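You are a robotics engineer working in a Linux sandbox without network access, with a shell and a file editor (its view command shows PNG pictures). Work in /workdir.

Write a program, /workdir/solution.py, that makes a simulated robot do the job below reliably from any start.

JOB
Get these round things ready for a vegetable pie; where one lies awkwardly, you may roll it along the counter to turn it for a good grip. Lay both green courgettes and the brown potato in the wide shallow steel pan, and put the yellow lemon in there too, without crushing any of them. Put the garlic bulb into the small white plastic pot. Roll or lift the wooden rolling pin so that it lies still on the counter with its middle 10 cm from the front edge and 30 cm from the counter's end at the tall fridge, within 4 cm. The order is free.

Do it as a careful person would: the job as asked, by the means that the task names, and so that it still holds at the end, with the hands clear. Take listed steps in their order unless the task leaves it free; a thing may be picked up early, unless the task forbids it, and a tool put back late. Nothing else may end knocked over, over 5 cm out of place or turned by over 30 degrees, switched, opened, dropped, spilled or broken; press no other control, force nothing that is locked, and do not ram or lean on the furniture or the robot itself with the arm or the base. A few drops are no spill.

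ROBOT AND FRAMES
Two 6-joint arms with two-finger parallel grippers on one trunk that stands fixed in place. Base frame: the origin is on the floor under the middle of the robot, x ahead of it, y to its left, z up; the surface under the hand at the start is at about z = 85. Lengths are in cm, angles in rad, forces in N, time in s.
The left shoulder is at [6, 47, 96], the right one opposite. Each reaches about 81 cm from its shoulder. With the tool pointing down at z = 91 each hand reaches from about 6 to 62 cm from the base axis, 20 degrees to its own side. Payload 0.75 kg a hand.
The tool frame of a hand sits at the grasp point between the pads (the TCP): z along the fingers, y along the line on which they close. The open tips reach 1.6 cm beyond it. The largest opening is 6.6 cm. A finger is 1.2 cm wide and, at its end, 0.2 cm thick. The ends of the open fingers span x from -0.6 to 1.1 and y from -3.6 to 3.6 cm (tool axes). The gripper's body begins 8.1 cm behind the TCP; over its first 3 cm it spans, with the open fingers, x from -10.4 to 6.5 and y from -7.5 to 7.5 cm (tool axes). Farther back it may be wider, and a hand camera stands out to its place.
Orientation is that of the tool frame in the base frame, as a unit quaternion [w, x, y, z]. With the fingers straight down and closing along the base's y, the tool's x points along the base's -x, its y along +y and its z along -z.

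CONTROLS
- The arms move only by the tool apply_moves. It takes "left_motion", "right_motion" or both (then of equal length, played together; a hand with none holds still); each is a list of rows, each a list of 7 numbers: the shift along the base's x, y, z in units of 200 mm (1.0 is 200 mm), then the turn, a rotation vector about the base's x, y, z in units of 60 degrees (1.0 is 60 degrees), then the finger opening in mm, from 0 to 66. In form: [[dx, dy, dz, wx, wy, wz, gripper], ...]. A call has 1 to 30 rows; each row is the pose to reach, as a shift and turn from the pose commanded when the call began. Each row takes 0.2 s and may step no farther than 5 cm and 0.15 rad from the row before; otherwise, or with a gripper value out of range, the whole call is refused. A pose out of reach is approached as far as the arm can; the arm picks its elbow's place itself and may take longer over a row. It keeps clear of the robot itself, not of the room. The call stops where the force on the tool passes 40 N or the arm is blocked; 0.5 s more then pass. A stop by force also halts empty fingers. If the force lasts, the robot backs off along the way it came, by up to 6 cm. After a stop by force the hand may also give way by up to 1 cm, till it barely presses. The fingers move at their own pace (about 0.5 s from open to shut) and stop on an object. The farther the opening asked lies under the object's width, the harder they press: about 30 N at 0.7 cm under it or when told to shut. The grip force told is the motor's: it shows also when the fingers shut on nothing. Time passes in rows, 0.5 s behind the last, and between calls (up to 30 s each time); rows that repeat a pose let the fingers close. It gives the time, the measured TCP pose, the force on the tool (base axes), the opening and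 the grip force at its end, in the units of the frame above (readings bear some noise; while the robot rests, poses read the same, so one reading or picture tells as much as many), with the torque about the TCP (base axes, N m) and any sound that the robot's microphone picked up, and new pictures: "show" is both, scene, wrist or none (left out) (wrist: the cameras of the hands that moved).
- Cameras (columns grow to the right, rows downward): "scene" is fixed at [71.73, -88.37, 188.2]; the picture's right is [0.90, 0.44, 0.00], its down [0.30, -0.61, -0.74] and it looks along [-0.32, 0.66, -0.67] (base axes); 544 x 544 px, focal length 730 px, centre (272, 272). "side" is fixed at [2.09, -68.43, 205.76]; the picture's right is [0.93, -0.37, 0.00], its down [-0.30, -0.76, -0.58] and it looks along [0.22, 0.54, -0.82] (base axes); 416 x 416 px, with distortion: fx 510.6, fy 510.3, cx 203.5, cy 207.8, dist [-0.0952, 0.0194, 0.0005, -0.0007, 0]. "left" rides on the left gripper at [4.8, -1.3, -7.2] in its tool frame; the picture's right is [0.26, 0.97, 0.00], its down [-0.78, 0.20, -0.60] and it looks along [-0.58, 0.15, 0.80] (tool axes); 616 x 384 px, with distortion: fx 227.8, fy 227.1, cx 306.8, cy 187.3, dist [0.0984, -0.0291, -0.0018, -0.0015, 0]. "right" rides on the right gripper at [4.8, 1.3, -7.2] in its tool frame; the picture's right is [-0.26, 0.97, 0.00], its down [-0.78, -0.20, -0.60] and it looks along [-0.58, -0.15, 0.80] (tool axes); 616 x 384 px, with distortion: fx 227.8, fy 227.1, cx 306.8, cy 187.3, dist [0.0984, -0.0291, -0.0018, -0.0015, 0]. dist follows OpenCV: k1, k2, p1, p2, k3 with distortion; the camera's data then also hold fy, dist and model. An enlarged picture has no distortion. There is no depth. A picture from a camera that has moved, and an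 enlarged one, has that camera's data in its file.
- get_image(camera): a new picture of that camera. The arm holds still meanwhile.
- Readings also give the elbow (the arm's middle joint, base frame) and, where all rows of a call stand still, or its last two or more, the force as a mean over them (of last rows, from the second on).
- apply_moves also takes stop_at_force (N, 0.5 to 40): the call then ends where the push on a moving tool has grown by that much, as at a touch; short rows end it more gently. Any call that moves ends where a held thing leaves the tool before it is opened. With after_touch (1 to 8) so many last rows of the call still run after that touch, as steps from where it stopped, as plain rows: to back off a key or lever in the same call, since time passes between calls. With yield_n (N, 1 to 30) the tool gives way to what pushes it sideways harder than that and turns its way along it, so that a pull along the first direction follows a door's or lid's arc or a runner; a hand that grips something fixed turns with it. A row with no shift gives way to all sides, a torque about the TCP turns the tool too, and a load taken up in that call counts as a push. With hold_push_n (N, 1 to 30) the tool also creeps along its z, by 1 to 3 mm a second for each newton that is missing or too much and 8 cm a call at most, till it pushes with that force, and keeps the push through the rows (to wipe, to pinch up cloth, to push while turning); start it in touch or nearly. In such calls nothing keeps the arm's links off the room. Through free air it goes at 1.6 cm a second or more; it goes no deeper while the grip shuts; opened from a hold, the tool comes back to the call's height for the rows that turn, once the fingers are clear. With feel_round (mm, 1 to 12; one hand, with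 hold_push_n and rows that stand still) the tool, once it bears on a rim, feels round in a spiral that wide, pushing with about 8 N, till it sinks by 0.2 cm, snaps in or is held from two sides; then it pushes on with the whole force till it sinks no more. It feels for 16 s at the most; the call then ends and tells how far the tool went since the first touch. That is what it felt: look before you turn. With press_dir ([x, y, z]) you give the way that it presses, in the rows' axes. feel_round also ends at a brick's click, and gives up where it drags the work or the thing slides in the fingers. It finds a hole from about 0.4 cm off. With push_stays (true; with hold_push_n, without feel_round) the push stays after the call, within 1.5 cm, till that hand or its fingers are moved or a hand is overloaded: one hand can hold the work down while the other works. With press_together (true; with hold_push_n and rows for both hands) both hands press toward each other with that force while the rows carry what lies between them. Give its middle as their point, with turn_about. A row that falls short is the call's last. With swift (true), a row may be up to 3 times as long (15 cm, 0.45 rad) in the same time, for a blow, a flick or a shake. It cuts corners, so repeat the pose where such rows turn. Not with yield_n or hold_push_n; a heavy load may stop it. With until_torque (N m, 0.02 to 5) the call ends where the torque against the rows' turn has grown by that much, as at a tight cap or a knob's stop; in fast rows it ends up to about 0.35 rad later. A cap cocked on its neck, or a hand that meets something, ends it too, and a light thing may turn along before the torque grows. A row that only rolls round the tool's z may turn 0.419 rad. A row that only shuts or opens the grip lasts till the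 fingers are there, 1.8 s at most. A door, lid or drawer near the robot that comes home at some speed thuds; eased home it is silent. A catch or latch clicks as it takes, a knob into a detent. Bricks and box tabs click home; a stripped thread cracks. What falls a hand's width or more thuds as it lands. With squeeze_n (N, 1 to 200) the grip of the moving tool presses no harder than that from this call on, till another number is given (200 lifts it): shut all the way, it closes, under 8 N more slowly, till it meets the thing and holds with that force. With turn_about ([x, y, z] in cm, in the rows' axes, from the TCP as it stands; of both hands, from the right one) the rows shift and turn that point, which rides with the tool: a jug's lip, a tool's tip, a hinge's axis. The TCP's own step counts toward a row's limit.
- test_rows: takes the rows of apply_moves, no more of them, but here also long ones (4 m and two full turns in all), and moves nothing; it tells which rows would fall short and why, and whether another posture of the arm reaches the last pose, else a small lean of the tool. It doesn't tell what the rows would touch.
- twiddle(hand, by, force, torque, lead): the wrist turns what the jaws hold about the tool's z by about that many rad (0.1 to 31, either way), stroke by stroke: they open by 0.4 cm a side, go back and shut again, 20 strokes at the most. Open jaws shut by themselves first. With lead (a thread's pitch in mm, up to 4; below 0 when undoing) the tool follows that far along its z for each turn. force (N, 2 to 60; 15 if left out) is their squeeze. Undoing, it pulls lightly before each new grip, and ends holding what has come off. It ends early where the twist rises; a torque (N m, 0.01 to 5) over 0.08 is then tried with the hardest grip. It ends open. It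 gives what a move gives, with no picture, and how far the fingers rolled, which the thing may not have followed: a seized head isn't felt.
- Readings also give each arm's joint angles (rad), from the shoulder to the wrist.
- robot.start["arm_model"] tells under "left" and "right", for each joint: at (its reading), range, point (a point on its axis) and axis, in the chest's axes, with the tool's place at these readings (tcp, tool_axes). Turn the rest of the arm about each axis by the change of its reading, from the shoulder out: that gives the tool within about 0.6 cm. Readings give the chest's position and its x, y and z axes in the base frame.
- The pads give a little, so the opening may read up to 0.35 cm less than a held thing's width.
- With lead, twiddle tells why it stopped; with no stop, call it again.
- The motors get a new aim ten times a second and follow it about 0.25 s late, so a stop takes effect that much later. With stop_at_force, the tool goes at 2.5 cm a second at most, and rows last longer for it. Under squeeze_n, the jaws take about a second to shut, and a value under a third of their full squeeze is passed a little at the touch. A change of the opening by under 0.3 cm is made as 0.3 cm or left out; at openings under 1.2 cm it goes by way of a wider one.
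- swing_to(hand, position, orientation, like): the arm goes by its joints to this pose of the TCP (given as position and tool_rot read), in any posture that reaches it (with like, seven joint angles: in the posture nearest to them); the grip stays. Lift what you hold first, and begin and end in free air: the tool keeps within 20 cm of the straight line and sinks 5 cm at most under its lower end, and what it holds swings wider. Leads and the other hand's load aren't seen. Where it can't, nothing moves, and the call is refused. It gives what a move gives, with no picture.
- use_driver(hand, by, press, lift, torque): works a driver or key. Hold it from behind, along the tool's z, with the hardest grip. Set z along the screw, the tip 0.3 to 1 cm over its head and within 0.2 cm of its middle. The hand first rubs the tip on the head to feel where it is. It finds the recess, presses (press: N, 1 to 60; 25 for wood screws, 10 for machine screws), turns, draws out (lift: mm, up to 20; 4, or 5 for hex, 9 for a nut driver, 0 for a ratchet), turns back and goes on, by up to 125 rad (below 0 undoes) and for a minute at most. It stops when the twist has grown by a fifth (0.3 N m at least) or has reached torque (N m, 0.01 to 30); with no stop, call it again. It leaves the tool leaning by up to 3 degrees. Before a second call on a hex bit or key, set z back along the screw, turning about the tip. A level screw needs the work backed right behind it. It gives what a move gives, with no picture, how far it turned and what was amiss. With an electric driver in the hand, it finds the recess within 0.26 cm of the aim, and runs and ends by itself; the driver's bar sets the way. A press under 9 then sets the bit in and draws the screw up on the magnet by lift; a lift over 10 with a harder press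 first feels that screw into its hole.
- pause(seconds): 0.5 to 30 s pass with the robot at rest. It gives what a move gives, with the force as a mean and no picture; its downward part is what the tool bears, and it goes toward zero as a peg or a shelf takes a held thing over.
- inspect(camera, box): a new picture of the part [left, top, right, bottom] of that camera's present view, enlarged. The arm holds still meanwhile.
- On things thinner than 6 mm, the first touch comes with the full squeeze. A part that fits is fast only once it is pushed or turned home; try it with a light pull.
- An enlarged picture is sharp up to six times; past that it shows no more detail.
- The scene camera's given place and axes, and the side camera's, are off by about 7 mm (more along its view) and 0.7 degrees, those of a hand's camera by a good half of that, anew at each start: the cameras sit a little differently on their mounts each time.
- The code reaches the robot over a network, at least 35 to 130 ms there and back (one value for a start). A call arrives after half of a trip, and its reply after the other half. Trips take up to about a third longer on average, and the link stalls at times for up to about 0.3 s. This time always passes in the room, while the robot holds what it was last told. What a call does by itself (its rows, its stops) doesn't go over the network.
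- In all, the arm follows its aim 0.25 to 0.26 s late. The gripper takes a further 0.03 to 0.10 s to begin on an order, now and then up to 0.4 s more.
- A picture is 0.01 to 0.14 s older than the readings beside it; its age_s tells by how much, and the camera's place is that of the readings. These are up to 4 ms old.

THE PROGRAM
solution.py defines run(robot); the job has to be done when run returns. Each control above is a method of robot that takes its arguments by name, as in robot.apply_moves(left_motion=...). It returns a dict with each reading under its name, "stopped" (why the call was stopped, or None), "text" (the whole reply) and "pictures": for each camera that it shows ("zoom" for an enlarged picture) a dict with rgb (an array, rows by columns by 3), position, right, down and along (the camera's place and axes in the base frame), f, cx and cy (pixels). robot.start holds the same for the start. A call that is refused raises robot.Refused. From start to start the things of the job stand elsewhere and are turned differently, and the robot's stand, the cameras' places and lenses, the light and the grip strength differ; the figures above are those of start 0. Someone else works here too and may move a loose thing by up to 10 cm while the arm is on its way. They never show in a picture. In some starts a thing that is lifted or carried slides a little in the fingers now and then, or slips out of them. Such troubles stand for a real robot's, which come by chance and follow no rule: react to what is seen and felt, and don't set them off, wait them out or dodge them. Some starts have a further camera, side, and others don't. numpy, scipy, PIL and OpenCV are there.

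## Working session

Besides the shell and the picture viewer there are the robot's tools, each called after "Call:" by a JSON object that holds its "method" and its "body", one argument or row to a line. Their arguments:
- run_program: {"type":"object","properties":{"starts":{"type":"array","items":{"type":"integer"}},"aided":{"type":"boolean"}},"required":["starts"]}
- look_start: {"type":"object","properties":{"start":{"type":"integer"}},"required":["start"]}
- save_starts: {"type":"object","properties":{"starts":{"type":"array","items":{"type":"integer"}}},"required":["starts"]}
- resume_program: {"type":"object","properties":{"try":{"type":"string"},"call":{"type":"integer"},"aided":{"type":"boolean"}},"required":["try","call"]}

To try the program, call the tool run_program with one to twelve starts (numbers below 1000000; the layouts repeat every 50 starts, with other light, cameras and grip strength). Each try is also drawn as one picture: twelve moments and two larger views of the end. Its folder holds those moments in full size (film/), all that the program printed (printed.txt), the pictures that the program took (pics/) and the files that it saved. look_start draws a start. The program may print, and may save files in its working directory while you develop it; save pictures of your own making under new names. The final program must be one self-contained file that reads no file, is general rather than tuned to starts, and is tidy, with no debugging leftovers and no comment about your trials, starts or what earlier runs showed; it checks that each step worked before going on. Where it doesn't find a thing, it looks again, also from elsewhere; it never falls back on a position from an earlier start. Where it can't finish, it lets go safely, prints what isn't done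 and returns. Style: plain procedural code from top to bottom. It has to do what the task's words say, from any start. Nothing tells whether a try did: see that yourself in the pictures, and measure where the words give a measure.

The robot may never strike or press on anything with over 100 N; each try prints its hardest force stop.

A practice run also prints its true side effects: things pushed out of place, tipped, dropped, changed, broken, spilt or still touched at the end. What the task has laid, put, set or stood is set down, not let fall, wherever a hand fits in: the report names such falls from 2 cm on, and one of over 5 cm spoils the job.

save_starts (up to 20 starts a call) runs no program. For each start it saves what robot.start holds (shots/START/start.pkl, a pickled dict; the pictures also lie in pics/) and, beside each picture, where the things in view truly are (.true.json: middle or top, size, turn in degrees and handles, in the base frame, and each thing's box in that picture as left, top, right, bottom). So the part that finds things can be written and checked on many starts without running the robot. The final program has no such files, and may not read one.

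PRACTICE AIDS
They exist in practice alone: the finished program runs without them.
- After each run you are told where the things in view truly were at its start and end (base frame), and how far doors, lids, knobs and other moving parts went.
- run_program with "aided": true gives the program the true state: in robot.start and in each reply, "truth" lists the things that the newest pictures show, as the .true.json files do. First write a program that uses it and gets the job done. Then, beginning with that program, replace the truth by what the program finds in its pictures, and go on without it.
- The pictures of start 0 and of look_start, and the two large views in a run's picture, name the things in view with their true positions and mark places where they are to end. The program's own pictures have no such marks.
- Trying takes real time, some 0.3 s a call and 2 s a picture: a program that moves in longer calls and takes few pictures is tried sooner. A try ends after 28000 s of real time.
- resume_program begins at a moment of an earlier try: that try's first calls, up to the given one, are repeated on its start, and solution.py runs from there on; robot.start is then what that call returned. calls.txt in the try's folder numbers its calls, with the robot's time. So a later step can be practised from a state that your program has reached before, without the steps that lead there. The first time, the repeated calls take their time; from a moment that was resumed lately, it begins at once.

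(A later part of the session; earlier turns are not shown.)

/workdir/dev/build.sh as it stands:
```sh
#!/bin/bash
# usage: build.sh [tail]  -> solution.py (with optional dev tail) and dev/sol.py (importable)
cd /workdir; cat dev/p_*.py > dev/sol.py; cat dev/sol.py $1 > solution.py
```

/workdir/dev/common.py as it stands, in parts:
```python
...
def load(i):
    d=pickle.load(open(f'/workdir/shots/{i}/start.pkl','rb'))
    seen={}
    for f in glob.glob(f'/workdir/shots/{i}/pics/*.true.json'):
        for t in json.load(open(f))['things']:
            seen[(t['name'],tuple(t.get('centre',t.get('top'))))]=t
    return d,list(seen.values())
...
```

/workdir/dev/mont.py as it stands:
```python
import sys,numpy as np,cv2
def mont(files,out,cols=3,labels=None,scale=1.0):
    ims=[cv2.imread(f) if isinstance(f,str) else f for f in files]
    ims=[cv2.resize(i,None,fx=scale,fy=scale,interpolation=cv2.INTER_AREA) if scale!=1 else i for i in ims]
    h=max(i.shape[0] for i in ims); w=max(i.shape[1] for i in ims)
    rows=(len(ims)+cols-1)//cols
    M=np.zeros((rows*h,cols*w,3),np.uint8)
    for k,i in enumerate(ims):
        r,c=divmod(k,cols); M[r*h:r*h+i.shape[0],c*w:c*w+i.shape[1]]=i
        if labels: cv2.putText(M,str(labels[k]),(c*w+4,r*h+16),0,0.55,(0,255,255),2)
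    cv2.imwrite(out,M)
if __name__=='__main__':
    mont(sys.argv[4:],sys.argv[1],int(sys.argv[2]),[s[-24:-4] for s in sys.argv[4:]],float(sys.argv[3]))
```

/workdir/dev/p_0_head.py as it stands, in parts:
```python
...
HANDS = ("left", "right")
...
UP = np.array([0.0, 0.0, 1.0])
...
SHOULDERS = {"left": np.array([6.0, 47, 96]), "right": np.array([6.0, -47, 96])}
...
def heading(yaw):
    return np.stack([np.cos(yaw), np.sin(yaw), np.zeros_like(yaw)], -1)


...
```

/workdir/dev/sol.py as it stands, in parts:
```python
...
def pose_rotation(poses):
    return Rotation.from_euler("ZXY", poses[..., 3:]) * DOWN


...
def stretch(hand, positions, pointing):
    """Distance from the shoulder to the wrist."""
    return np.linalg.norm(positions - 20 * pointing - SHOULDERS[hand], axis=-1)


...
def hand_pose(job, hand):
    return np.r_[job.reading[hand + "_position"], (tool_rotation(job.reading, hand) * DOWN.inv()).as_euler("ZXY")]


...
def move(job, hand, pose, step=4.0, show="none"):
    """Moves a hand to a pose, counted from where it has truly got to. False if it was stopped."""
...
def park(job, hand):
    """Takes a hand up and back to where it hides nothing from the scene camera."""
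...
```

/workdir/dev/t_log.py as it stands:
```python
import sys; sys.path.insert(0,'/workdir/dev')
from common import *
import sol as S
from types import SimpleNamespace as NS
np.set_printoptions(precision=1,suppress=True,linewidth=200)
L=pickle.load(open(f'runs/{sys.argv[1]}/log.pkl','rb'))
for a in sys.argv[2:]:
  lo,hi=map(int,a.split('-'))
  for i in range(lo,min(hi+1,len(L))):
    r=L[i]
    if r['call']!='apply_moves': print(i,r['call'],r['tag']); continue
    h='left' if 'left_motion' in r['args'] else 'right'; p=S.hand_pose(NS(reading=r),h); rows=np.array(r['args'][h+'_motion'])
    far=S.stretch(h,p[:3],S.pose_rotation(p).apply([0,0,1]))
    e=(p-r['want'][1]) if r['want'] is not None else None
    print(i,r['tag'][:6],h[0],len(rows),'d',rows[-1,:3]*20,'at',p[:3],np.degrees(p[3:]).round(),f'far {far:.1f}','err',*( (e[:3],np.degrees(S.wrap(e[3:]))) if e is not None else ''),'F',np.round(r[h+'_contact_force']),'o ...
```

```bash
cd /workdir && python3 dev/t_log.py 005_start1 22-33 56-82 104-113
```

```text
22 first  r 6 d [ 3.5  0.4 -6.8] at [ 53.4 -40.3  91.7] [  2.   0. -22.] far 42.9 err [-0.1 -0.2  0. ] [-0.2  0.   0.1] F [-14.  -2.   0.] op 6.59 0.0  
23 first  r 2 d [ 0.6  0.2 -1.4] at [ 54.  -40.2  90.2] [  2.   0. -22.] far 43.0 err [-0.  -0.1 -0. ] [-0.5  0.1  0.1] F [-14.  -4.   1.] op 6.59 0.1  
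24 first  r 2 d [ 0.7  0.1 -1.6] at [ 54.7 -40.1  88.5] [  2.   0. -22.] far 43.1 err [ 0.   0.  -0.1] [-0.1  0.1 -0. ] F [-15.  -3.   2.] op 6.59 0.1  
25 first  r 2 d [ 0.4 -0.  -1. ] at [ 55.2 -40.   87.5] [  2.   0. -22.] far 43.4 err [0.1 0.1 0. ] [-0.1  0.1 -0. ] F [-15.  -2.   2.] op 6.59 0.1  
26 first  r 3 d [0. 0. 0.] at [ 55.3 -40.   87.6] [  2.   0. -22.] far 43.5 err F [-6. -1.  3.] op 3.86 15.6  
27 first  r 8 d [ 0.   0.  11.4] at [ 55.4 -40.   96.5] [  2.  -0. -20.] far 47.3 err [ 0.1 -0.  -2.5] [-0.2 -0.3  2.6] F [  0.   1. -11.] op 3.86 15.3  
28 first  r 12 d [ 7.2 20.2  1.5] at [ 62.7 -20.   99.7] [ 10.  -0. -24.] far 59.2 err [ 0.1 -0.2  1.7] [ 0.2 -0.2 -2.1] F [-29. -17. -12.] op 3.86 15.6  
29 first  r 8 d [-0.1  0.2 -5.7] at [ 62.6 -19.8  94.5] [ 10.  -0. -22.] far 58.2 err [0.  0.  0.6] [-0.1 -0.1 -0.2] F [2. 1. 2.] op 3.86 15.4  
30 first  r 6 d [-0.  -0.  -3.6] at [ 62.6 -19.8  91.1] [ 10.  -0. -22.] far 57.2 err [-0.   0.1  0.1] [ 0.2 -0.  -0.3] F [4. 2. 5.] op 3.86 15.3  
31 first  r 2 d [ 0.  -0.1 -1.9] at [ 62.5 -19.7  89.3] [ 10.   0. -22.] far 56.8 err [-0.1  0.1  0.1] [0.  0.4 0.1] F [5. 3. 4.] op 3.86 15.0  
32 first  r 2 d [ 0.1 -0.1 -1.3] at [ 62.6 -19.9  88. ] [ 10.  -0. -22.] far 56.6 err [ 0.  -0.1  0. ] [ 0.1 -0.2  0.1] F [3. 2. 5.] op 3.86 15.4  
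33 first  r 3 d [0. 0. 0.] at [ 62.7 -20.   88. ] [ 10.  -0. -22.] far 56.6 err F [3. 1. 6.] op 4.85 0.1  
56 rollin l 13 d [ 22.  -31.  -16.2] at [28.7 -4.9 99. ] [-92.  10. -12.] far 56.1 err [-0.4  0.5 -0.4] [-0.5 -0.2  0.1] F [-9. 21. -5.] op 6.59 0.0  
57 rollin l 6 d [ 1.7 -2.1 -6.8] at [30.5 -6.9 92.2] [-91.  10. -12.] far 56.2 err [0.1 0.1 0.1] [-0.2 -0.1  0. ] F [-2.  5.  4.] op 6.59 0.0  
58 rollin l 2 d [ 0.2 -0.4 -1.5] at [30.6 -7.3 90.7] [-91.  10. -12.] far 56.1 err [-0.   0.1  0. ] [ 0.2 -0.1 -0.2] F [-3.  5.  3.] op 6.59 0.1  
59 rollin l 2 d [ 0.3 -0.5 -1.8] at [30.8 -7.6 88.7] [-91.  10. -12.] far 56.2 err [-0.1  0.1 -0.3] [-0.1 -0.3  0.4] F [-10.  21.   0.] op 6.59 0.0  
60 rollin l 2 d [ 0.3 -0.3 -0.9] at [31.1 -7.9 87.8] [-91.  10. -12.] far 56.4 err [0. 0. 0.] [ 0.1 -0.1  0.2] F [-9. 22. -0.] op 6.59 0.0  
61 rollin l 3 d [0. 0. 0.] at [31.3 -8.1 87.9] [-91.  10. -12.] far 56.4 err F [-3.  4.  4.] op 5.04 32.7  
62 rollin l 7 d [0.  0.  8.1] at [31.4 -8.  94.5] [-91.  10. -11.] far 58.6 err [ 0.1  0.  -1.5] [-0.  -0.6  1.2] F [ -9.  23. -10.] op 5.04 32.3  
63 rollin l 15 d [ 3.5 27.7  0.5] at [31.7 -6.3 91.1] [-92.   7.  -8.] far 57.5 err [ -3.2 -25.9  -3.9] [14.9  7.2  4.1] F [-10.  24.  -9.] op 5.04 33.0 STOP 
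64 rollin l 3 d [0. 0. 0.] at [31.8 -6.3 91.2] [-92.   8.  -8.] far 57.6 err F [-6. 13. -3.] op 6.05 0.0  
65 rollin l 7 d [-0.9  1.   6.9] at [31.  -5.6 96.3] [-92.   7.  -6.] far 58.7 err [ 0.1 -0.3 -1.8] [ 0.  -0.9  1.5] F [ 1. -1. -8.] op 6.05 0.1  
66 park l 2 d [0.  0.  1.7] at [30.9 -5.6 99.2] [-93.   7.  -7.] far 59.3 err [-0.1  0.   1.2] [-0.2  0.5 -1.1] F [-5. 10. -8.] op 6.05 0.1  
67 park l 14 d [-23.9  31.6  12.8] at [  7.1  25.5 113.8] [-90.   1.  -1.] far 43.3 err [ 0.1 -0.5  1.8] [ 0.2  1.2 -1.1] F [  2. -10.   7.] op 6.59 0.2  
68 get_image survey
69 rollin l 13 d [ 23.6 -29.2 -14.6] at [30.6 -3.  98.9] [-91.  -0. -12.] far 56.7 err [-0.2  0.7 -0.2] [-0.2 -0.4  0.1] F [-8. 13. -3.] op 6.59 0.1  
70 rollin l 6 d [ 0.2 -2.3 -7.1] at [30.9 -5.2 92. ] [-91.  -0. -12.] far 56.3 err [ 0.2 -0.   0.2] [-0.  -0.2 -0.3] F [-2.  5.  2.] op 6.59 0.2  
71 rollin l 2 d [-0.2 -0.3 -1.7] at [30.6 -5.7 90.5] [-91.  -0. -13.] far 56.1 err [-0.1 -0.1  0.2] [ 0.  -0.1 -0.5] F [ 1. -2.  5.] op 6.59 0.2  
72 rollin l 2 d [ 0.  -0.2 -1.9] at [30.7 -5.9 88.5] [-91.   0. -12.] far 56.0 err [-0.   0.  -0.1] [-0.   0.3  0.2] F [ 1. -0.  7.] op 6.59 0.0  
73 rollin l 2 d [ 0.  -0.3 -1.1] at [30.8 -6.1 87.4] [-91.   0. -12.] far 56.0 err [ 0.1  0.1 -0. ] [0.  0.2 0.1] F [ 2. -3.  5.] op 6.59 0.0  
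74 rollin l 3 d [0. 0. 0.] at [30.8 -6.1 87.4] [-91.   0. -12.] far 56.0 err F [ 0. -1.  7.] op 4.83 33.3  
75 rollin l 7 d [0.  0.  8.6] at [30.6 -6.  93.6] [-91.  -1. -10.] far 58.1 err [-0.1  0.1 -2.4] [-0.1 -1.2  1.9] F [ -8.  13. -11.] op 4.83 33.0  
76 rollin l 14 d [ 4.3 25.8  1.4] at [34.9 19.5 96. ] [-107.   -1.  -13.] far 43.1 err [-0.  -0.3  1. ] [ 0.2 -1.3 -1.1] F [ 14. -12.  -5.] op 4.83 32.7  
77 rollin l 4 d [ 0.   0.3 -2.5] at [34.8 20.  93.9] [-107.    0.  -13.] far 41.5 err [-0.1  0.2  0.5] [ 0.2  0.2 -0.6] F [11. -8. -3.] op 4.83 33.1  
78 rollin l 6 d [ 0.1 -0.2 -3.5] at [35.1 19.8 91.6] [-107.    2.  -12.] far 40.5 err [ 0.1 -0.   1.1] [-0.1  1.7 -0.4] F [1. 0. 3.] op 4.83 32.5  
79 rollin l 4 d [-0.1  0.  -2.9] at [34.8 19.8 88.6] [-108.   -0.  -12.] far 39.9 err [-0.1  0.  -0.1] [-0.3 -0.1  0.1] F [1. 0. 3.] op 4.83 33.2  
80 rollin l 2 d [ 0.1 -0.  -1.1] at [34.9 19.6 87.5] [-107.    0.  -12.] far 39.6 err [-0.1 -0.1 -0. ] [-0.1  0.1 -0.1] F [ 1. -0.  2.] op 4.83 33.1  
81 rollin l 3 d [0. 0. 0.] at [34.9 19.6 87.5] [-107.    0.  -12.] far 39.7 err F [-4.  2.  0.] op 5.82 0.0  
82 rollin l 7 d [0.4 1.4 6.8] at [35.1 21.1 93. ] [-108.   -2.  -12.] far 41.5 err [-0.3  0.1 -1.3] [-0.3 -1.9  0.5] F [ 1. -3. -9.] op 5.82 0.1  
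104 second r 6 d [ 2.6  4.5 -5.3] at [37.9  1.1 91.2] [ 60.  -0. -37.] far 47.1 err [ 0.2 -0.2  0.1] [-0.1 -0.2  0.1] F [-10. -14.   2.] op 6.55 0.1  
105 second r 2 d [ 0.3  1.  -1.3] at [38.3  2.  89.8] [ 60.   0. -37.] far 47.7 err [ 0.1 -0.  -0. ] [-0.2  0.2  0. ] F [ -9. -14.   2.] op 6.55 0.0  
106 second r 2 d [ 0.5  1.  -1.4] at [38.6  3.1 88.4] [ 60.   0. -37.] far 48.5 err [-0.1  0.1 -0.1] [-0.1  0.2  0. ] F [ -9. -15.   2.] op 6.55 0.0  
107 second r 2 d [ 0.5  0.5 -0.9] at [39.   3.6 87.5] [ 60.  -0. -37.] far 49.0 err [-0.1  0.  -0. ] [-0.2 -0.   0. ] F [ -9. -14.   3.] op 6.55 0.1  
108 second r 3 d [0. 0. 0.] at [39.   3.8 87.5] [ 60.  -0. -37.] far 49.1 err F [-11. -16.   0.] op 3.78 15.7  
109 second r 8 d [ 0.   0.  11.5] at [39.1  3.9 95.7] [ 61.   0. -34.] far 52.1 err [ 0.1  0.1 -3.3] [0.3 0.2 3. ] F [ -0.   1. -11.] op 3.78 16.1  
110 second r 12 d [20.5 -8.   2.3] at [ 59.6  -3.6 100.6] [ 25.  -1. -40.] far 60.1 err [-0.   0.5  2.6] [-0.4 -0.5 -2.7] F [-24. -22. -10.] op 3.78 16.0  
111 second r 9 d [ 0.  -0.4 -6.7] at [59.7 -4.  95.1] [ 25.  -1. -36.] far 59.5 err [0.  0.1 1.2] [ 0.  -1.5  0.9] F [-22. -21.  -7.] op 3.78 15.7 STOP 
112 second r 3 d [0. 0. 0.] at [59.7 -3.9 95.5] [ 25.  -1. -36.] far 59.6 err F [-19. -18.  -5.] op 4.77 0.0  
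113 second r 7 d [-3.8 -1.6  5.6] at [58.7 -4.1 95.4] [ 25.  -2. -35.] far 59.1 err [ 2.9  1.4 -5.7] [-0.1 -0.4  1.2] F [-23. -23.  -5.] op 4.77 0.0 STOP 
```

```bash
cd /workdir && cat > dev/tail_fric.py <<'E'


import pickle
def run(robot):
    from types import SimpleNamespace
    job=SimpleNamespace(robot=robot,reading=robot.start,opening=dict(left=6.6,right=6.6),things={})
    for h in HANDS[::-1]: park(job,h)
    out=[]
    for h in HANDS:
        az=-0.75*np.sign(SHOULDERS[h][1])
        def P(bend,z):
            far=60.58*np.cos(bend/2); ang=np.array([az+.4,0.1,-0.5]); p=np.r_[0,0,z,ang]; back=pose_rotation(p).apply([0,0,-20])
            p[:2]=SHOULDERS[h][:2]+np.sqrt(far**2-(z+back[2]-96)**2)*heading(np.float64(az))[:2]-back[:2]; return p
        def play(tag,poses):
            poses=np.array(poses); cur=hand_pose(job,h); poses=poses+(cur-poses[0])*np.linspace(1,0,len(poses))[:,None]; res=None
            for f in range(0,len(poses)-1,30):
                part=poses[f:f+31]; t=pose_rotation(part)
                rows=np.c_[(part[1:,:3]-part[0,:3])/20,(t[1:]*t[0].inv()).as_rotvec()/np.radians(60),np.full(len(part)-1,66)]
                r=job.reading=robot.apply_moves(**{h+'_motion':rows.tolist()},show='none')
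                if r['stopped']: res=(r['stopped'].split('(')[0][11:].strip(),len(poses)-1); break
            p=hand_pose(job,h); out.append((h,tag,res,stretch(h,p[:3],pose_rotation(p).apply([0,0,1])),np.array(r[h+'_contact_force']),r))
        def to(p):
            for _ in range(4):
                if move(job,h,p,1.0 if stretch(h,hand_pose(job,h)[:3],pose_rotation(hand_pose(job,h)).apply([0,0,1]))>53 else 3): break
        for w in(.1,.2,.35,.6):
            n=int(np.ceil(.6/w/.2)); to(P(1.0,99))
            play(f'out {w}',[P(b,99) for b in np.linspace(1.0,.4,n+1)])
            play(f'in {w}',[P(b,99) for b in np.linspace(.4,1.0,n+1)])
        for bend in(.6,.45,.33):
          for s in(.4,1.0):
            to(P(1.0,101)); play('pre',[P(b,101) for b in np.linspace(1.0,bend,30)]); n=int(4/s)
            play(f'down b{bend} s{s}',[P(b,z) for b,z in zip(np.linspace(bend,bend+.17,n+1),np.linspace(101,97,n+1))])
            play(f'up b{bend} s{s}',[P(b,z) for b,z in zip(np.linspace(bend+.17,bend,n+1),np.linspace(97,101,n+1))])
        to(P(1.0,101)); park(job,h)
    pickle.dump(out,open('log.pkl','wb'))
E
dev/build.sh dev/tail_fric.py
```

```text
(no output)
```

Call:
{"method": "run_program", "body": {
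  "starts": [0,1,2],
  "aided": true
}}

```text
start 0: the program ran to its end; ended at 244 s after 79 calls; force stops 0; side effects: none; picture: runs/006_start0/film.png
truly, at the start (base frame, cm): courgette middle [46.2, -14.9, 87.1], turned -159.0 degrees; wide steel pan middle [52.5, 8.1, 88.2], turned -174.0 degrees; courgette middle [43.0, 31.4, 87.1], turned 0.0 degrees; unpeeled potato middle [35.8, 41.1, 87.4], turned 18.0 degrees; garlic middle [29.1, 48.8, 87.1], turned -93.0 degrees; deli pot middle [59.4, 30.6, 88.1], turned -86.0 degrees; lemon middle [37.2, -31.2, 87.6], turned -159.0 degrees; rolling pin middle [23.6, 5.0, 87.6], turned 86.0 degrees; cooled counter top top [61.0, -40.0, 85.0], turned -90.0 degrees; burger bun middle [68.7, 40.6, 87.1]
truly, at the end (base frame, cm): courgette middle [46.2, -14.9, 87.1], turned -159.0 degrees; wide steel pan middle [52.5, 8.1, 88.2], turned -174.0 degrees; courgette middle [43.0, 31.4, 87.1], turned 0.0 degrees; unpeeled potato middle [35.8, 41.1, 87.4], turned 18.0 degrees; garlic middle [29.1, 48.8, 87.1], turned -93.0 degrees; deli pot middle [59.4, 30.6, 88.1], turned -86.0 degrees; lemon middle [37.2, -31.2, 87.6], turned -159.0 degrees; rolling pin middle [23.6, 5.0, 87.6], turned 86.0 degrees; cooled counter top top [61.0, -40.0, 85.0], turned -90.0 degrees
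truly, parts that move: top cold drawer slides from 0 (shut) to 460 (open) mm: 0 at the start, 0 to 0 on the way, 0 at the end

start 1: the program ran to its end; ended at 245 s after 79 calls; force stops 0; side effects: none; picture: runs/006_start1/film.png
truly, at the start (base frame, cm): courgette middle [55.0, -40.1, 87.1], turned 2.0 degrees; wide steel pan middle [60.9, -12.0, 88.2], turned 100.0 degrees; courgette middle [46.0, 10.8, 87.1], turned -178.0 degrees; unpeeled potato middle [29.1, 27.2, 87.4], turned -76.0 degrees; garlic middle [46.5, 31.7, 87.1], turned 51.0 degrees; deli pot middle [67.0, 17.7, 88.1], turned -19.0 degrees; lemon middle [30.5, -34.3, 87.6], turned -76.0 degrees; rolling pin middle [31.1, -7.7, 87.6], turned 89.0 degrees; cooled counter top top [66.0, -45.0, 85.0], turned -90.0 degrees
truly, at the end (base frame, cm): courgette middle [55.0, -40.1, 87.1], turned 2.0 degrees; wide steel pan middle [60.9, -12.0, 88.2], turned 100.0 degrees; courgette middle [46.0, 10.8, 87.1], turned -178.0 degrees; unpeeled potato middle [29.1, 27.2, 87.4], turned -76.0 degrees; garlic middle [46.5, 31.7, 87.1], turned 51.0 degrees; deli pot middle [67.0, 17.7, 88.1], turned -19.0 degrees; lemon middle [30.5, -34.3, 87.6], turned -76.0 degrees; rolling pin middle [31.1, -7.7, 87.6], turned 89.0 degrees; cooled counter top top [66.0, -45.0, 85.0], turned -90.0 degrees
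truly, parts that move: top cold drawer slides from 0 (shut) to 460 (open) mm: 0 at the start, 0 to 0 on the way, 0 at the end

start 2: the program ran to its end; ended at 245 s after 79 calls; force stops 1, the hardest at 40 N; side effects: none; picture: runs/006_start2/film.png
truly, at the start (base frame, cm): courgette middle [43.1, -43.9, 87.1], turned -95.0 degrees; wide steel pan middle [55.0, -8.3, 88.2], turned -9.0 degrees; courgette middle [42.4, 16.1, 87.1], turned -174.0 degrees; unpeeled potato middle [26.3, 14.6, 87.4], turned 22.0 degrees; garlic middle [46.4, 32.6, 87.1], turned -85.0 degrees; deli pot middle [62.0, 25.2, 88.1], turned -47.0 degrees; lemon middle [32.2, -39.8, 87.6], turned -13.0 degrees; rolling pin middle [27.7, -13.6, 87.6], turned 93.0 degrees; cooled counter top top [61.0, -40.0, 85.0], turned -90.0 degrees
truly, at the end (base frame, cm): courgette middle [43.1, -43.9, 87.1], turned -95.0 degrees; wide steel pan middle [55.0, -8.3, 88.2], turned -9.0 degrees; courgette middle [42.4, 16.1, 87.1], turned -174.0 degrees; unpeeled potato middle [26.3, 14.6, 87.4], turned 22.0 degrees; garlic middle [46.4, 32.6, 87.1], turned -85.0 degrees; deli pot middle [62.0, 25.2, 88.1], turned -47.0 degrees; lemon middle [32.2, -39.8, 87.6], turned -13.0 degrees; rolling pin middle [27.7, -13.6, 87.6], turned 93.0 degrees; cooled counter top top [61.0, -40.0, 85.0], turned -90.0 degrees
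truly, parts that move: top cold drawer slides from 0 (shut) to 460 (open) mm: 0 at the start, 0 to 0 on the way, 0 at the end
```

```bash
cd /workdir && python3 - <<'E'
import pickle,numpy as np
Ls=[pickle.load(open(f'runs/006_start{i}/log.pkl','rb')) for i in range(3)]
n=len(Ls[0])//2
for k in range(n):
    print(f"{Ls[0][k][1]:16}",' | '.join(f"{e[3]:.1f} {np.linalg.norm(e[4]):2.0f} {(e[2][0][4:]+'/'+str(e[2][1])) if e[2] else '':5}" for L in Ls for e in (L[k],L[k+n])))
E
```

```text
out 0.1          59.5 37       | 59.5 32       | 59.5 30       | 59.4 34       | 59.5 33       | 59.5 38      
in 0.1           53.3 27       | 53.5 25       | 53.3 24       | 53.3 26       | 53.3 24       | 59.0 27 5/30 
out 0.2          59.1 36       | 59.1 31       | 59.3 30       | 59.2 33       | 59.1 31       | 59.1 36      
in 0.2           53.5 27       | 53.4 25       | 53.1 24       | 53.4 25       | 53.3 24       | 53.3 28      
out 0.35         59.0 36       | 59.2 30       | 59.3 32       | 59.1 33       | 59.2 32       | 59.2 36      
in 0.35          53.2 27       | 53.0 23       | 53.1 10       | 53.2 26       | 53.4 24       | 53.4 27      
out 0.6          59.1 35       | 59.3 31       | 59.1 31       | 59.3 34       | 59.2 32       | 59.2 36      
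in 0.6           53.6 26       | 53.4 24       | 53.4 25       | 53.2 26       | 53.2 24       | 53.4 26      
pre              57.3 31       | 57.7 27       | 57.6 27       | 57.7 29       | 57.9 30       | 57.7 32      
down b0.6 s0.4   56.2  4       | 56.2  7       | 56.3  7       | 56.3  4       | 56.0  9       | 56.1  6      
up b0.6 s0.4     57.9 32       | 57.7 27       | 57.6 27       | 57.6 29       | 57.9 29       | 57.8 32      
pre              57.6 31       | 57.7 27       | 57.8 17       | 57.9 30       | 57.6 29       | 57.6 34      
down b0.6 s1.0   56.1 10       | 56.1  6       | 56.0  6       | 56.1 10       | 56.2  8       | 56.3  9      
up b0.6 s1.0     57.7 32       | 57.8 28       | 57.8 27       | 57.7 30       | 57.8 28       | 57.7 32      
pre              58.9 35       | 59.0 30       | 58.8 29       | 58.9 32       | 59.0 32       | 58.8 35      
down b0.45 s0.4  57.5 17       | 57.6  6       | 57.7  8       | 57.6  9       | 57.7  8       | 57.7 12      
up b0.45 s0.4    59.1 36       | 59.2 30       | 59.2 31       | 59.0 29       | 58.9 32       | 58.9 35      
pre              58.7 33       | 58.9 30       | 58.9  3       | 58.8 32       | 58.9 31       | 58.7 36      
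down b0.45 s1.0  57.7 10       | 57.9  8       | 57.7  7       | 57.7 10       | 57.7 11       | 57.5 11      
up b0.45 s1.0    59.0 36       | 58.8 31       | 58.9 29       | 59.1 33       | 58.9 32       | 59.0 36      
pre              59.5 37       | 59.6 31       | 59.7 31       | 59.4 26       | 59.6 33       | 59.5 37      
down b0.33 s0.4  58.7  4       | 58.7  5       | 58.5 10       | 58.8  9       | 58.6 10       | 58.7 12      
up b0.33 s0.4    59.8 36       | 59.7 22       | 60.0 29       | 59.6 33       | 59.7 32       | 59.6 36      
pre              59.6 37       | 59.8 32       | 59.7 31       | 59.6 34       | 59.4 34       | 59.6 36      
down b0.33 s1.0  58.7 10       | 58.7  7       | 58.7  7       | 58.6 10       | 58.6  8       | 58.6 15      
up b0.33 s1.0    59.6 35       | 59.6 32       | 59.6 30       | 59.7 34       | 59.8 31       | 59.8 37      
```

```bash
cd /workdir && cat > dev/t_tau.py <<'E'
import sys; sys.path.insert(0,'/workdir/dev')
from common import *
np.set_printoptions(precision=2,suppress=True,linewidth=200)
def jac(model,q):
    R=np.eye(3); t=np.zeros(3); ax=[];pt=[]
    for j in range(7):
        a=R@np.array(model['axis'][j]); p=R@np.array(model['point'][j])+t
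        if j==2: continue
        ax.append(a);pt.append(p); Q=Rot.from_rotvec(a*(q[j]-model['at'][j])).as_matrix(); R=Q@R; t=Q@(t-p)+p
    tcp=R@np.array(model['tcp'])+t
    return np.array([np.r_[np.cross(a,(tcp-p)/100),a] for a,p in zip(ax,pt)]).T
if __name__=='__main__':
  for i in range(1,11):
    L=pickle.load(open(f'runs/003_start{i}/log.pkl','rb')); M=L[0]['arm_model']; s=''
    for h in('left','right'):
        T=[]
        for r in L[1:]:
            if r.get('hand')!=h or r[h+'_joint angles'][3]<1.2: continue
            T.append(jac(M[h],r[h+'_joint angles']).T@np.r_[r[h+'_contact_force'],r[h+'_torque']])
        T=np.array(T); s+=f" {h[0]} max {T.max(0)} min {T.min(0)}"
    print(i,s)
  L=pickle.load(open('runs/006_start0/log.pkl','rb')); M=load(0)[0]['arm_model']
  for h,tag,res,far,F,r in L[:14]:
    J=jac(M[h],r[h+'_joint angles']); print(tag,round(far,1),F,r[h+'_torque'],J.T@np.r_[F,r[h+'_torque']],np.linalg.svd(J)[1][-2:])
E
python3 dev/t_tau.py
```

```text
1  l max [0.66 1.33 4.88 0.2  2.92 0.06] min [-0.55 -2.37 -3.68 -0.24 -2.22 -0.06] r max [0.22 1.81 6.06 0.25 3.77 0.06] min [-0.35 -2.58 -4.36 -0.21 -3.08 -0.05]
2  l max [0.46 1.88 5.69 0.39 3.28 0.09] min [-0.68 -2.69 -4.99 -0.21 -2.96 -0.04] r max [0.25 1.96 6.23 0.11 3.63 0.04] min [-0.59 -2.88 -5.51 -0.34 -3.3  -0.05]
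3  l max [0.54 1.79 6.1  0.27 4.17 0.06] min [-0.6  -2.38 -5.8  -0.36 -3.72 -0.06] r max [0.1  1.7  5.67 0.11 3.35 0.07] min [-0.12 -2.2  -4.94 -0.07 -2.98 -0.05]
4  l max [0.31 1.88 5.49 0.18 3.58 0.05] min [-0.71 -2.48 -5.58 -0.24 -4.54 -0.09] r max [ 0.2   1.63  5.62 -0.03  3.34  0.03] min [-0.64 -2.88 -2.46 -0.14 -0.28 -0.01]
5  l max [0.46 1.55 5.14 0.2  3.04 0.05] min [-0.5  -2.25 -4.44 -0.25 -3.22 -0.08] r max [0.41 2.06 5.96 0.16 3.35 0.06] min [ 0.07 -2.45 -4.87 -0.03 -2.72 -0.09]
6  l max [0.28 2.12 5.98 0.16 3.4  0.05] min [-0.39 -2.83 -4.55 -0.23 -2.67 -0.06] r max [0.54 1.99 5.73 0.14 3.66 0.05] min [-0.4  -2.86 -4.49 -0.32 -3.16 -0.03]
7  l max [0.46 2.51 6.69 0.34 3.85 0.04] min [-0.55 -3.01 -5.76 -0.33 -3.92 -0.04] r max [0.55 1.04 4.85 0.12 3.53 0.03] min [-0.87 -0.47 -4.94 -0.3  -3.14  0.01]
8  l max [0.57 2.04 6.18 0.12 3.84 0.03] min [-0.52 -2.33 -4.79 -0.2  -3.12 -0.04] r max [0.19 2.23 6.04 0.02 3.33 0.05] min [-0.31 -2.11 -4.73 -0.26 -2.78 -0.02]
9  l max [0.39 2.11 5.84 0.19 3.7  0.03] min [-0.53 -2.49 -4.58 -0.25 -3.09 -0.05] r max [0.48 1.89 5.75 0.18 3.47 0.04] min [-0.51 -2.58 -4.34 -0.15 -2.94 -0.04]
10  l max [0.85 1.96 6.22 0.26 3.97 0.03] min [-0.37 -2.63 -4.79 -0.06 -3.41 -0.06] r max [0.28 2.03 6.52 0.24 4.07 0.06] min [-0.19 -2.48 -5.44 -0.13 -3.57 -0.01]
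out 0.1 59.5 [-25.9  25.4  -9.5] [-0.23, -0.33, -0.03] [-2.57  4.63  7.78 -0.03  6.99  0.06] [0.34 0.05]
in 0.1 53.3 [ 19.6 -17.9   2.9] [0.16, 0.34, 0.13] [ 1.15 -0.95 -6.48 -0.25 -4.72  0.06] [0.28 0.11]
out 0.2 59.1 [-25.6  22.8  -9.7] [-0.17, -0.31, -0.07] [-1.26  4.25  7.72  0.29  6.62 -0.01] [0.33 0.05]
in 0.2 53.5 [ 20.1 -17.7   3.3] [0.17, 0.33, 0.13] [ 0.9  -1.2  -6.66 -0.37 -4.78  0.06] [0.29 0.11]
out 0.35 59.0 [-25.4  23.5  -9.9] [-0.14, -0.31, -0.08] [-1.7   4.39  7.89  0.18  6.74 -0.03] [0.33 0.05]
in 0.35 53.2 [ 19.  -18.4   3. ] [0.17, 0.29, 0.1] [ 1.59 -1.01 -6.54 -0.18 -4.76  0.03] [0.28 0.11]
out 0.6 59.1 [-24.7  23.4  -9.9] [-0.15, -0.33, -0.05] [-1.99  4.3   7.65  0.08  6.62  0.  ] [0.33 0.05]
in 0.6 53.6 [ 18.6 -18.    3.4] [0.18, 0.29, 0.06] [ 1.6  -1.26 -6.5  -0.2  -4.7  -0.01] [0.29 0.11]
pre 57.3 [-21.9  19.4 -10. ] [-0.13, -0.27, -0.05] [-1.05  3.88  7.78  0.42  5.8  -0.01] [0.31 0.08]
down b0.6 s0.4 56.2 [-0.5  0.6  4.2] [0.15, 0.06, 0.03] [-0.13 -2.44 -1.31 -0.31 -0.03 -0.04] [0.3  0.09]
up b0.6 s0.4 57.9 [-21.7  21.5  -8.7] [-0.15, -0.32, -0.06] [-2.18  3.65  7.49  0.05  5.94 -0.  ] [0.32 0.07]
pre 57.6 [-21.4  20.   -9.5] [-0.04, -0.24, -0.1] [-1.5   3.66  7.56  0.2   5.85 -0.09] [0.31 0.07]
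down b0.6 s1.0 56.1 [ 5.3 -4.1  6.8] [0.13, 0.35, 0.08] [-0.09 -3.7  -3.5  -0.34 -1.38  0.04] [0.3  0.09]
up b0.6 s1.0 57.7 [-22.7  21.6  -8.2] [-0.12, -0.33, -0.02] [-1.87  3.39  7.57  0.12  6.06  0.02] [0.32 0.07]
```

```bash
cd /workdir && cat > dev/tail_fric.py <<'E'


import pickle
def run(robot):
    from types import SimpleNamespace
    job=SimpleNamespace(robot=robot,reading=robot.start,opening=dict(left=6.6,right=6.6),things={})
    for h in HANDS[::-1]: park(job,h)
    out=[]
    for h in HANDS:
        az=-0.75*np.sign(SHOULDERS[h][1])
        def P(bend,alpha,pitch=-.5):
            far=60.58*np.cos(bend/2); phi=alpha-bend/2; p=np.r_[0,0,0,az+.4,0.1,pitch]
            p[:3]=SHOULDERS[h]+far*(np.cos(phi)*heading(np.float64(az))+np.sin(phi)*UP)+pose_rotation(p).apply([0,0,20]); return p
        def play(tag,poses):
            part=np.array(poses); res=None; t=pose_rotation(part)
            rows=np.c_[(part[1:,:3]-part[0,:3])/20,(t[1:]*t[0].inv()).as_rotvec()/np.radians(60),np.full(len(part)-1,66)]
            r=job.reading=robot.apply_moves(**{h+'_motion':rows.tolist()},show='none')
            if r['stopped']: res=(r['stopped'].split('(')[0][11:].strip(),len(poses)-1)
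            p=hand_pose(job,h); out.append((h,tag,res,stretch(h,p[:3],pose_rotation(p).apply([0,0,1])),np.array(r[h+'_contact_force']),r))
        q=np.array([.75,.72,-.5]); move(job,h,P(*q),3)
        for d in([-.1,0,0],[-.1,.01,0],[-.1,.02,0],[0,-.05,0],[.01,-.03,0],[.02,-.03,0],[-.1,0,0],[0,.05,0],[.1,0,0],[-.01,.04,0],[-.02,.04,0],[.1,-.01,0],[-.2,-.1,0],[0,0,.1],[0,0,-.1],[-.05,-.03,0],[0,0,-.1],[0,0,.1],[.1,.05,0]):
            play(str(d),[P(*(q+np.array(d)*t)) for t in np.linspace(0,1,6)]); q=q+d
        park(job,h)
    pickle.dump(out,open('log.pkl','wb'))
E
dev/build.sh dev/tail_fric.py
```

```text
(no output)
```

Call:
{"method": "run_program", "body": {
  "starts": [2],
  "aided": true
}}

```text
start 2: the program ran to its end; ended at 89 s after 45 calls; force stops 1, the hardest at 40 N; side effects: none; picture: runs/007_start2/film.png
truly, at the start (base frame, cm): courgette middle [43.1, -43.9, 87.1], turned -95.0 degrees; wide steel pan middle [55.0, -8.3, 88.2], turned -9.0 degrees; courgette middle [42.4, 16.1, 87.1], turned -174.0 degrees; unpeeled potato middle [26.3, 14.6, 87.4], turned 22.0 degrees; garlic middle [46.4, 32.6, 87.1], turned -85.0 degrees; deli pot middle [62.0, 25.2, 88.1], turned -47.0 degrees; lemon middle [32.2, -39.8, 87.6], turned -13.0 degrees; rolling pin middle [27.7, -13.6, 87.6], turned 93.0 degrees; cooled counter top top [61.0, -40.0, 85.0], turned -90.0 degrees
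truly, at the end (base frame, cm): courgette middle [43.1, -43.9, 87.1], turned -95.0 degrees; wide steel pan middle [55.0, -8.3, 88.2], turned -9.0 degrees; courgette middle [42.4, 16.1, 87.1], turned -174.0 degrees; unpeeled potato middle [26.3, 14.6, 87.4], turned 22.0 degrees; garlic middle [46.4, 32.6, 87.1], turned -85.0 degrees; deli pot middle [62.0, 25.2, 88.1], turned -47.0 degrees; lemon middle [32.2, -39.8, 87.6], turned -13.0 degrees; rolling pin middle [27.7, -13.6, 87.6], turned 93.0 degrees; cooled counter top top [61.0, -40.0, 85.0], turned -90.0 degrees
truly, parts that move: top cold drawer slides from 0 (shut) to 460 (open) mm: 0 at the start, 0 to 0 on the way, 0 at the end
```

```bash
cd /workdir && python3 - <<'E'
import pickle,numpy as np
np.set_printoptions(precision=3,suppress=True,linewidth=200)
L=pickle.load(open(f'runs/007_start2/log.pkl','rb'))
for e in L:
    h=e[0]; az=-0.75*(1 if h=='left' else -1); u=np.array([np.cos(az),np.sin(az),0]); F=e[4]
    print(h[0],f"{e[1]:20} {e[3]:.1f} |F| {np.linalg.norm(F):2.0f} rad {F@u:4.0f} lat {F@np.cross([0,0,1],u):3.0f} z {F[2]:3.0f}",np.array(e[5][h+'_joint angles'])[[1,3,5]],e[2] or '')
E
```

```text
l [-0.1, 0, 0]         56.8 |F| 26 rad  -25 lat  -1 z  -8 [0.639 0.908 1.182] 
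l [-0.1, 0.01, 0]      57.7 |F| 20 rad  -17 lat  -1 z  -9 [0.637 0.815 1.285] 
l [-0.1, 0.02, 0]      58.5 |F|  9 rad   -2 lat  -1 z  -9 [0.635 0.723 1.398] 
l [0, -0.05, 0]        58.6 |F| 26 rad  -25 lat  -1 z  -8 [0.651 0.712 1.363] 
l [0.01, -0.03, 0]     58.5 |F|  8 rad   -8 lat  -1 z   1 [0.679 0.716 1.321] 
l [0.02, -0.03, 0]     58.4 |F|  8 rad    5 lat   1 z   6 [0.71  0.733 1.272] 
l [-0.1, 0, 0]         59.0 |F| 25 rad  -23 lat  -1 z  -8 [0.71  0.658 1.353] 
l [0, 0.05, 0]         59.1 |F| 24 rad   24 lat  -1 z   3 [0.698 0.641 1.407] 
l [0.1, 0, 0]          58.5 |F| 30 rad   29 lat  -0 z   8 [0.698 0.728 1.323] 
l [-0.01, 0.04, 0]     58.5 |F|  9 rad   -0 lat  -0 z  -9 [0.67  0.719 1.37 ] 
l [-0.02, 0.04, 0]     58.6 |F| 14 rad   14 lat  -0 z  -0 [0.62  0.71  1.419] 
l [0.1, -0.01, 0]      57.9 |F| 19 rad   18 lat   1 z   6 [0.62  0.792 1.326] 
l [-0.2, -0.1, 0]      59.1 |F| 32 rad  -29 lat  -1 z -12 [0.681 0.635 1.401] 
l [0, 0, 0.1]          59.1 |F| 22 rad  -20 lat  -0 z  -9 [0.688 0.634 1.492] 
l [0, 0, -0.1]         59.3 |F|  4 rad   -0 lat   0 z   4 [0.689 0.616 1.415] 
l [-0.05, -0.03, 0]    59.4 |F| 33 rad  -31 lat  -0 z -12 [0.707 0.592 1.417] 
l [0, 0, -0.1]         59.5 |F| 30 rad  -29 lat  -0 z -10 [0.714 0.578 1.34 ] 
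l [0, 0, 0.1]          59.5 |F| 29 rad  -26 lat   0 z -11 [0.717 0.578 1.426] 
l [0.1, 0.05, 0]       59.0 |F| 36 rad   35 lat   1 z   9 [0.716 0.644 1.396] 
r [-0.1, 0, 0]         57.0 |F| 29 rad  -27 lat   1 z  -9 [0.648 0.888 1.194] 
r [-0.1, 0.01, 0]      58.0 |F| 26 rad  -24 lat   1 z -11 [0.644 0.789 1.302] 
r [-0.1, 0.02, 0]      58.6 |F| 13 rad   -8 lat   1 z -11 [0.641 0.707 1.407] 
r [0, -0.05, 0]        58.7 |F|  9 rad   -9 lat  -0 z   0 [0.656 0.691 1.37 ] 
r [0.01, -0.03, 0]     58.8 |F| 19 rad  -19 lat   0 z  -4 [0.693 0.693 1.339] 
r [0.02, -0.03, 0]     58.5 |F| 12 rad    7 lat  -0 z   9 [0.714 0.719 1.283] 
r [-0.1, 0, 0]         59.1 |F| 35 rad  -33 lat   1 z -12 [0.717 0.632 1.374] 
r [0, 0.05, 0]         59.2 |F| 15 rad   15 lat   1 z  -2 [0.712 0.621 1.422] 
r [0.1, 0, 0]          58.6 |F| 40 rad   39 lat  -1 z   9 [0.71  0.714 1.333] 
r [-0.01, 0.04, 0]     58.6 |F| 11 rad   -3 lat   0 z -10 [0.677 0.71  1.377] 
r [-0.02, 0.04, 0]     58.7 |F| 11 rad   -4 lat   1 z -10 [0.632 0.698 1.433] 
r [0.1, -0.01, 0]      58.0 |F| 31 rad   29 lat   0 z   9 [0.634 0.777 1.335] 
r [-0.2, -0.1, 0]      59.3 |F| 36 rad  -34 lat   0 z -14 [0.691 0.613 1.417] 
r [0, 0, 0.1]          59.3 |F| 36 rad  -32 lat   1 z -14 [0.695 0.606 1.513] 
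r [0, 0, -0.1]         59.3 |F|  6 rad    5 lat  -0 z   4 [0.702 0.602 1.422] 
r [-0.05, -0.03, 0]    59.5 |F| 37 rad  -35 lat   1 z -14 [0.716 0.571 1.431] 
r [0, 0, -0.1]         59.6 |F| 21 rad   18 lat   0 z  10 [0.73  0.56  1.342] 
r [0, 0, 0.1]          59.5 |F| 27 rad  -24 lat   0 z -12 [0.728 0.564 1.433] 
r [0.1, 0.05, 0]       59.2 |F| 32 rad  -31 lat   0 z -11 [0.719 0.627 1.407] ('row 5', 5)
```

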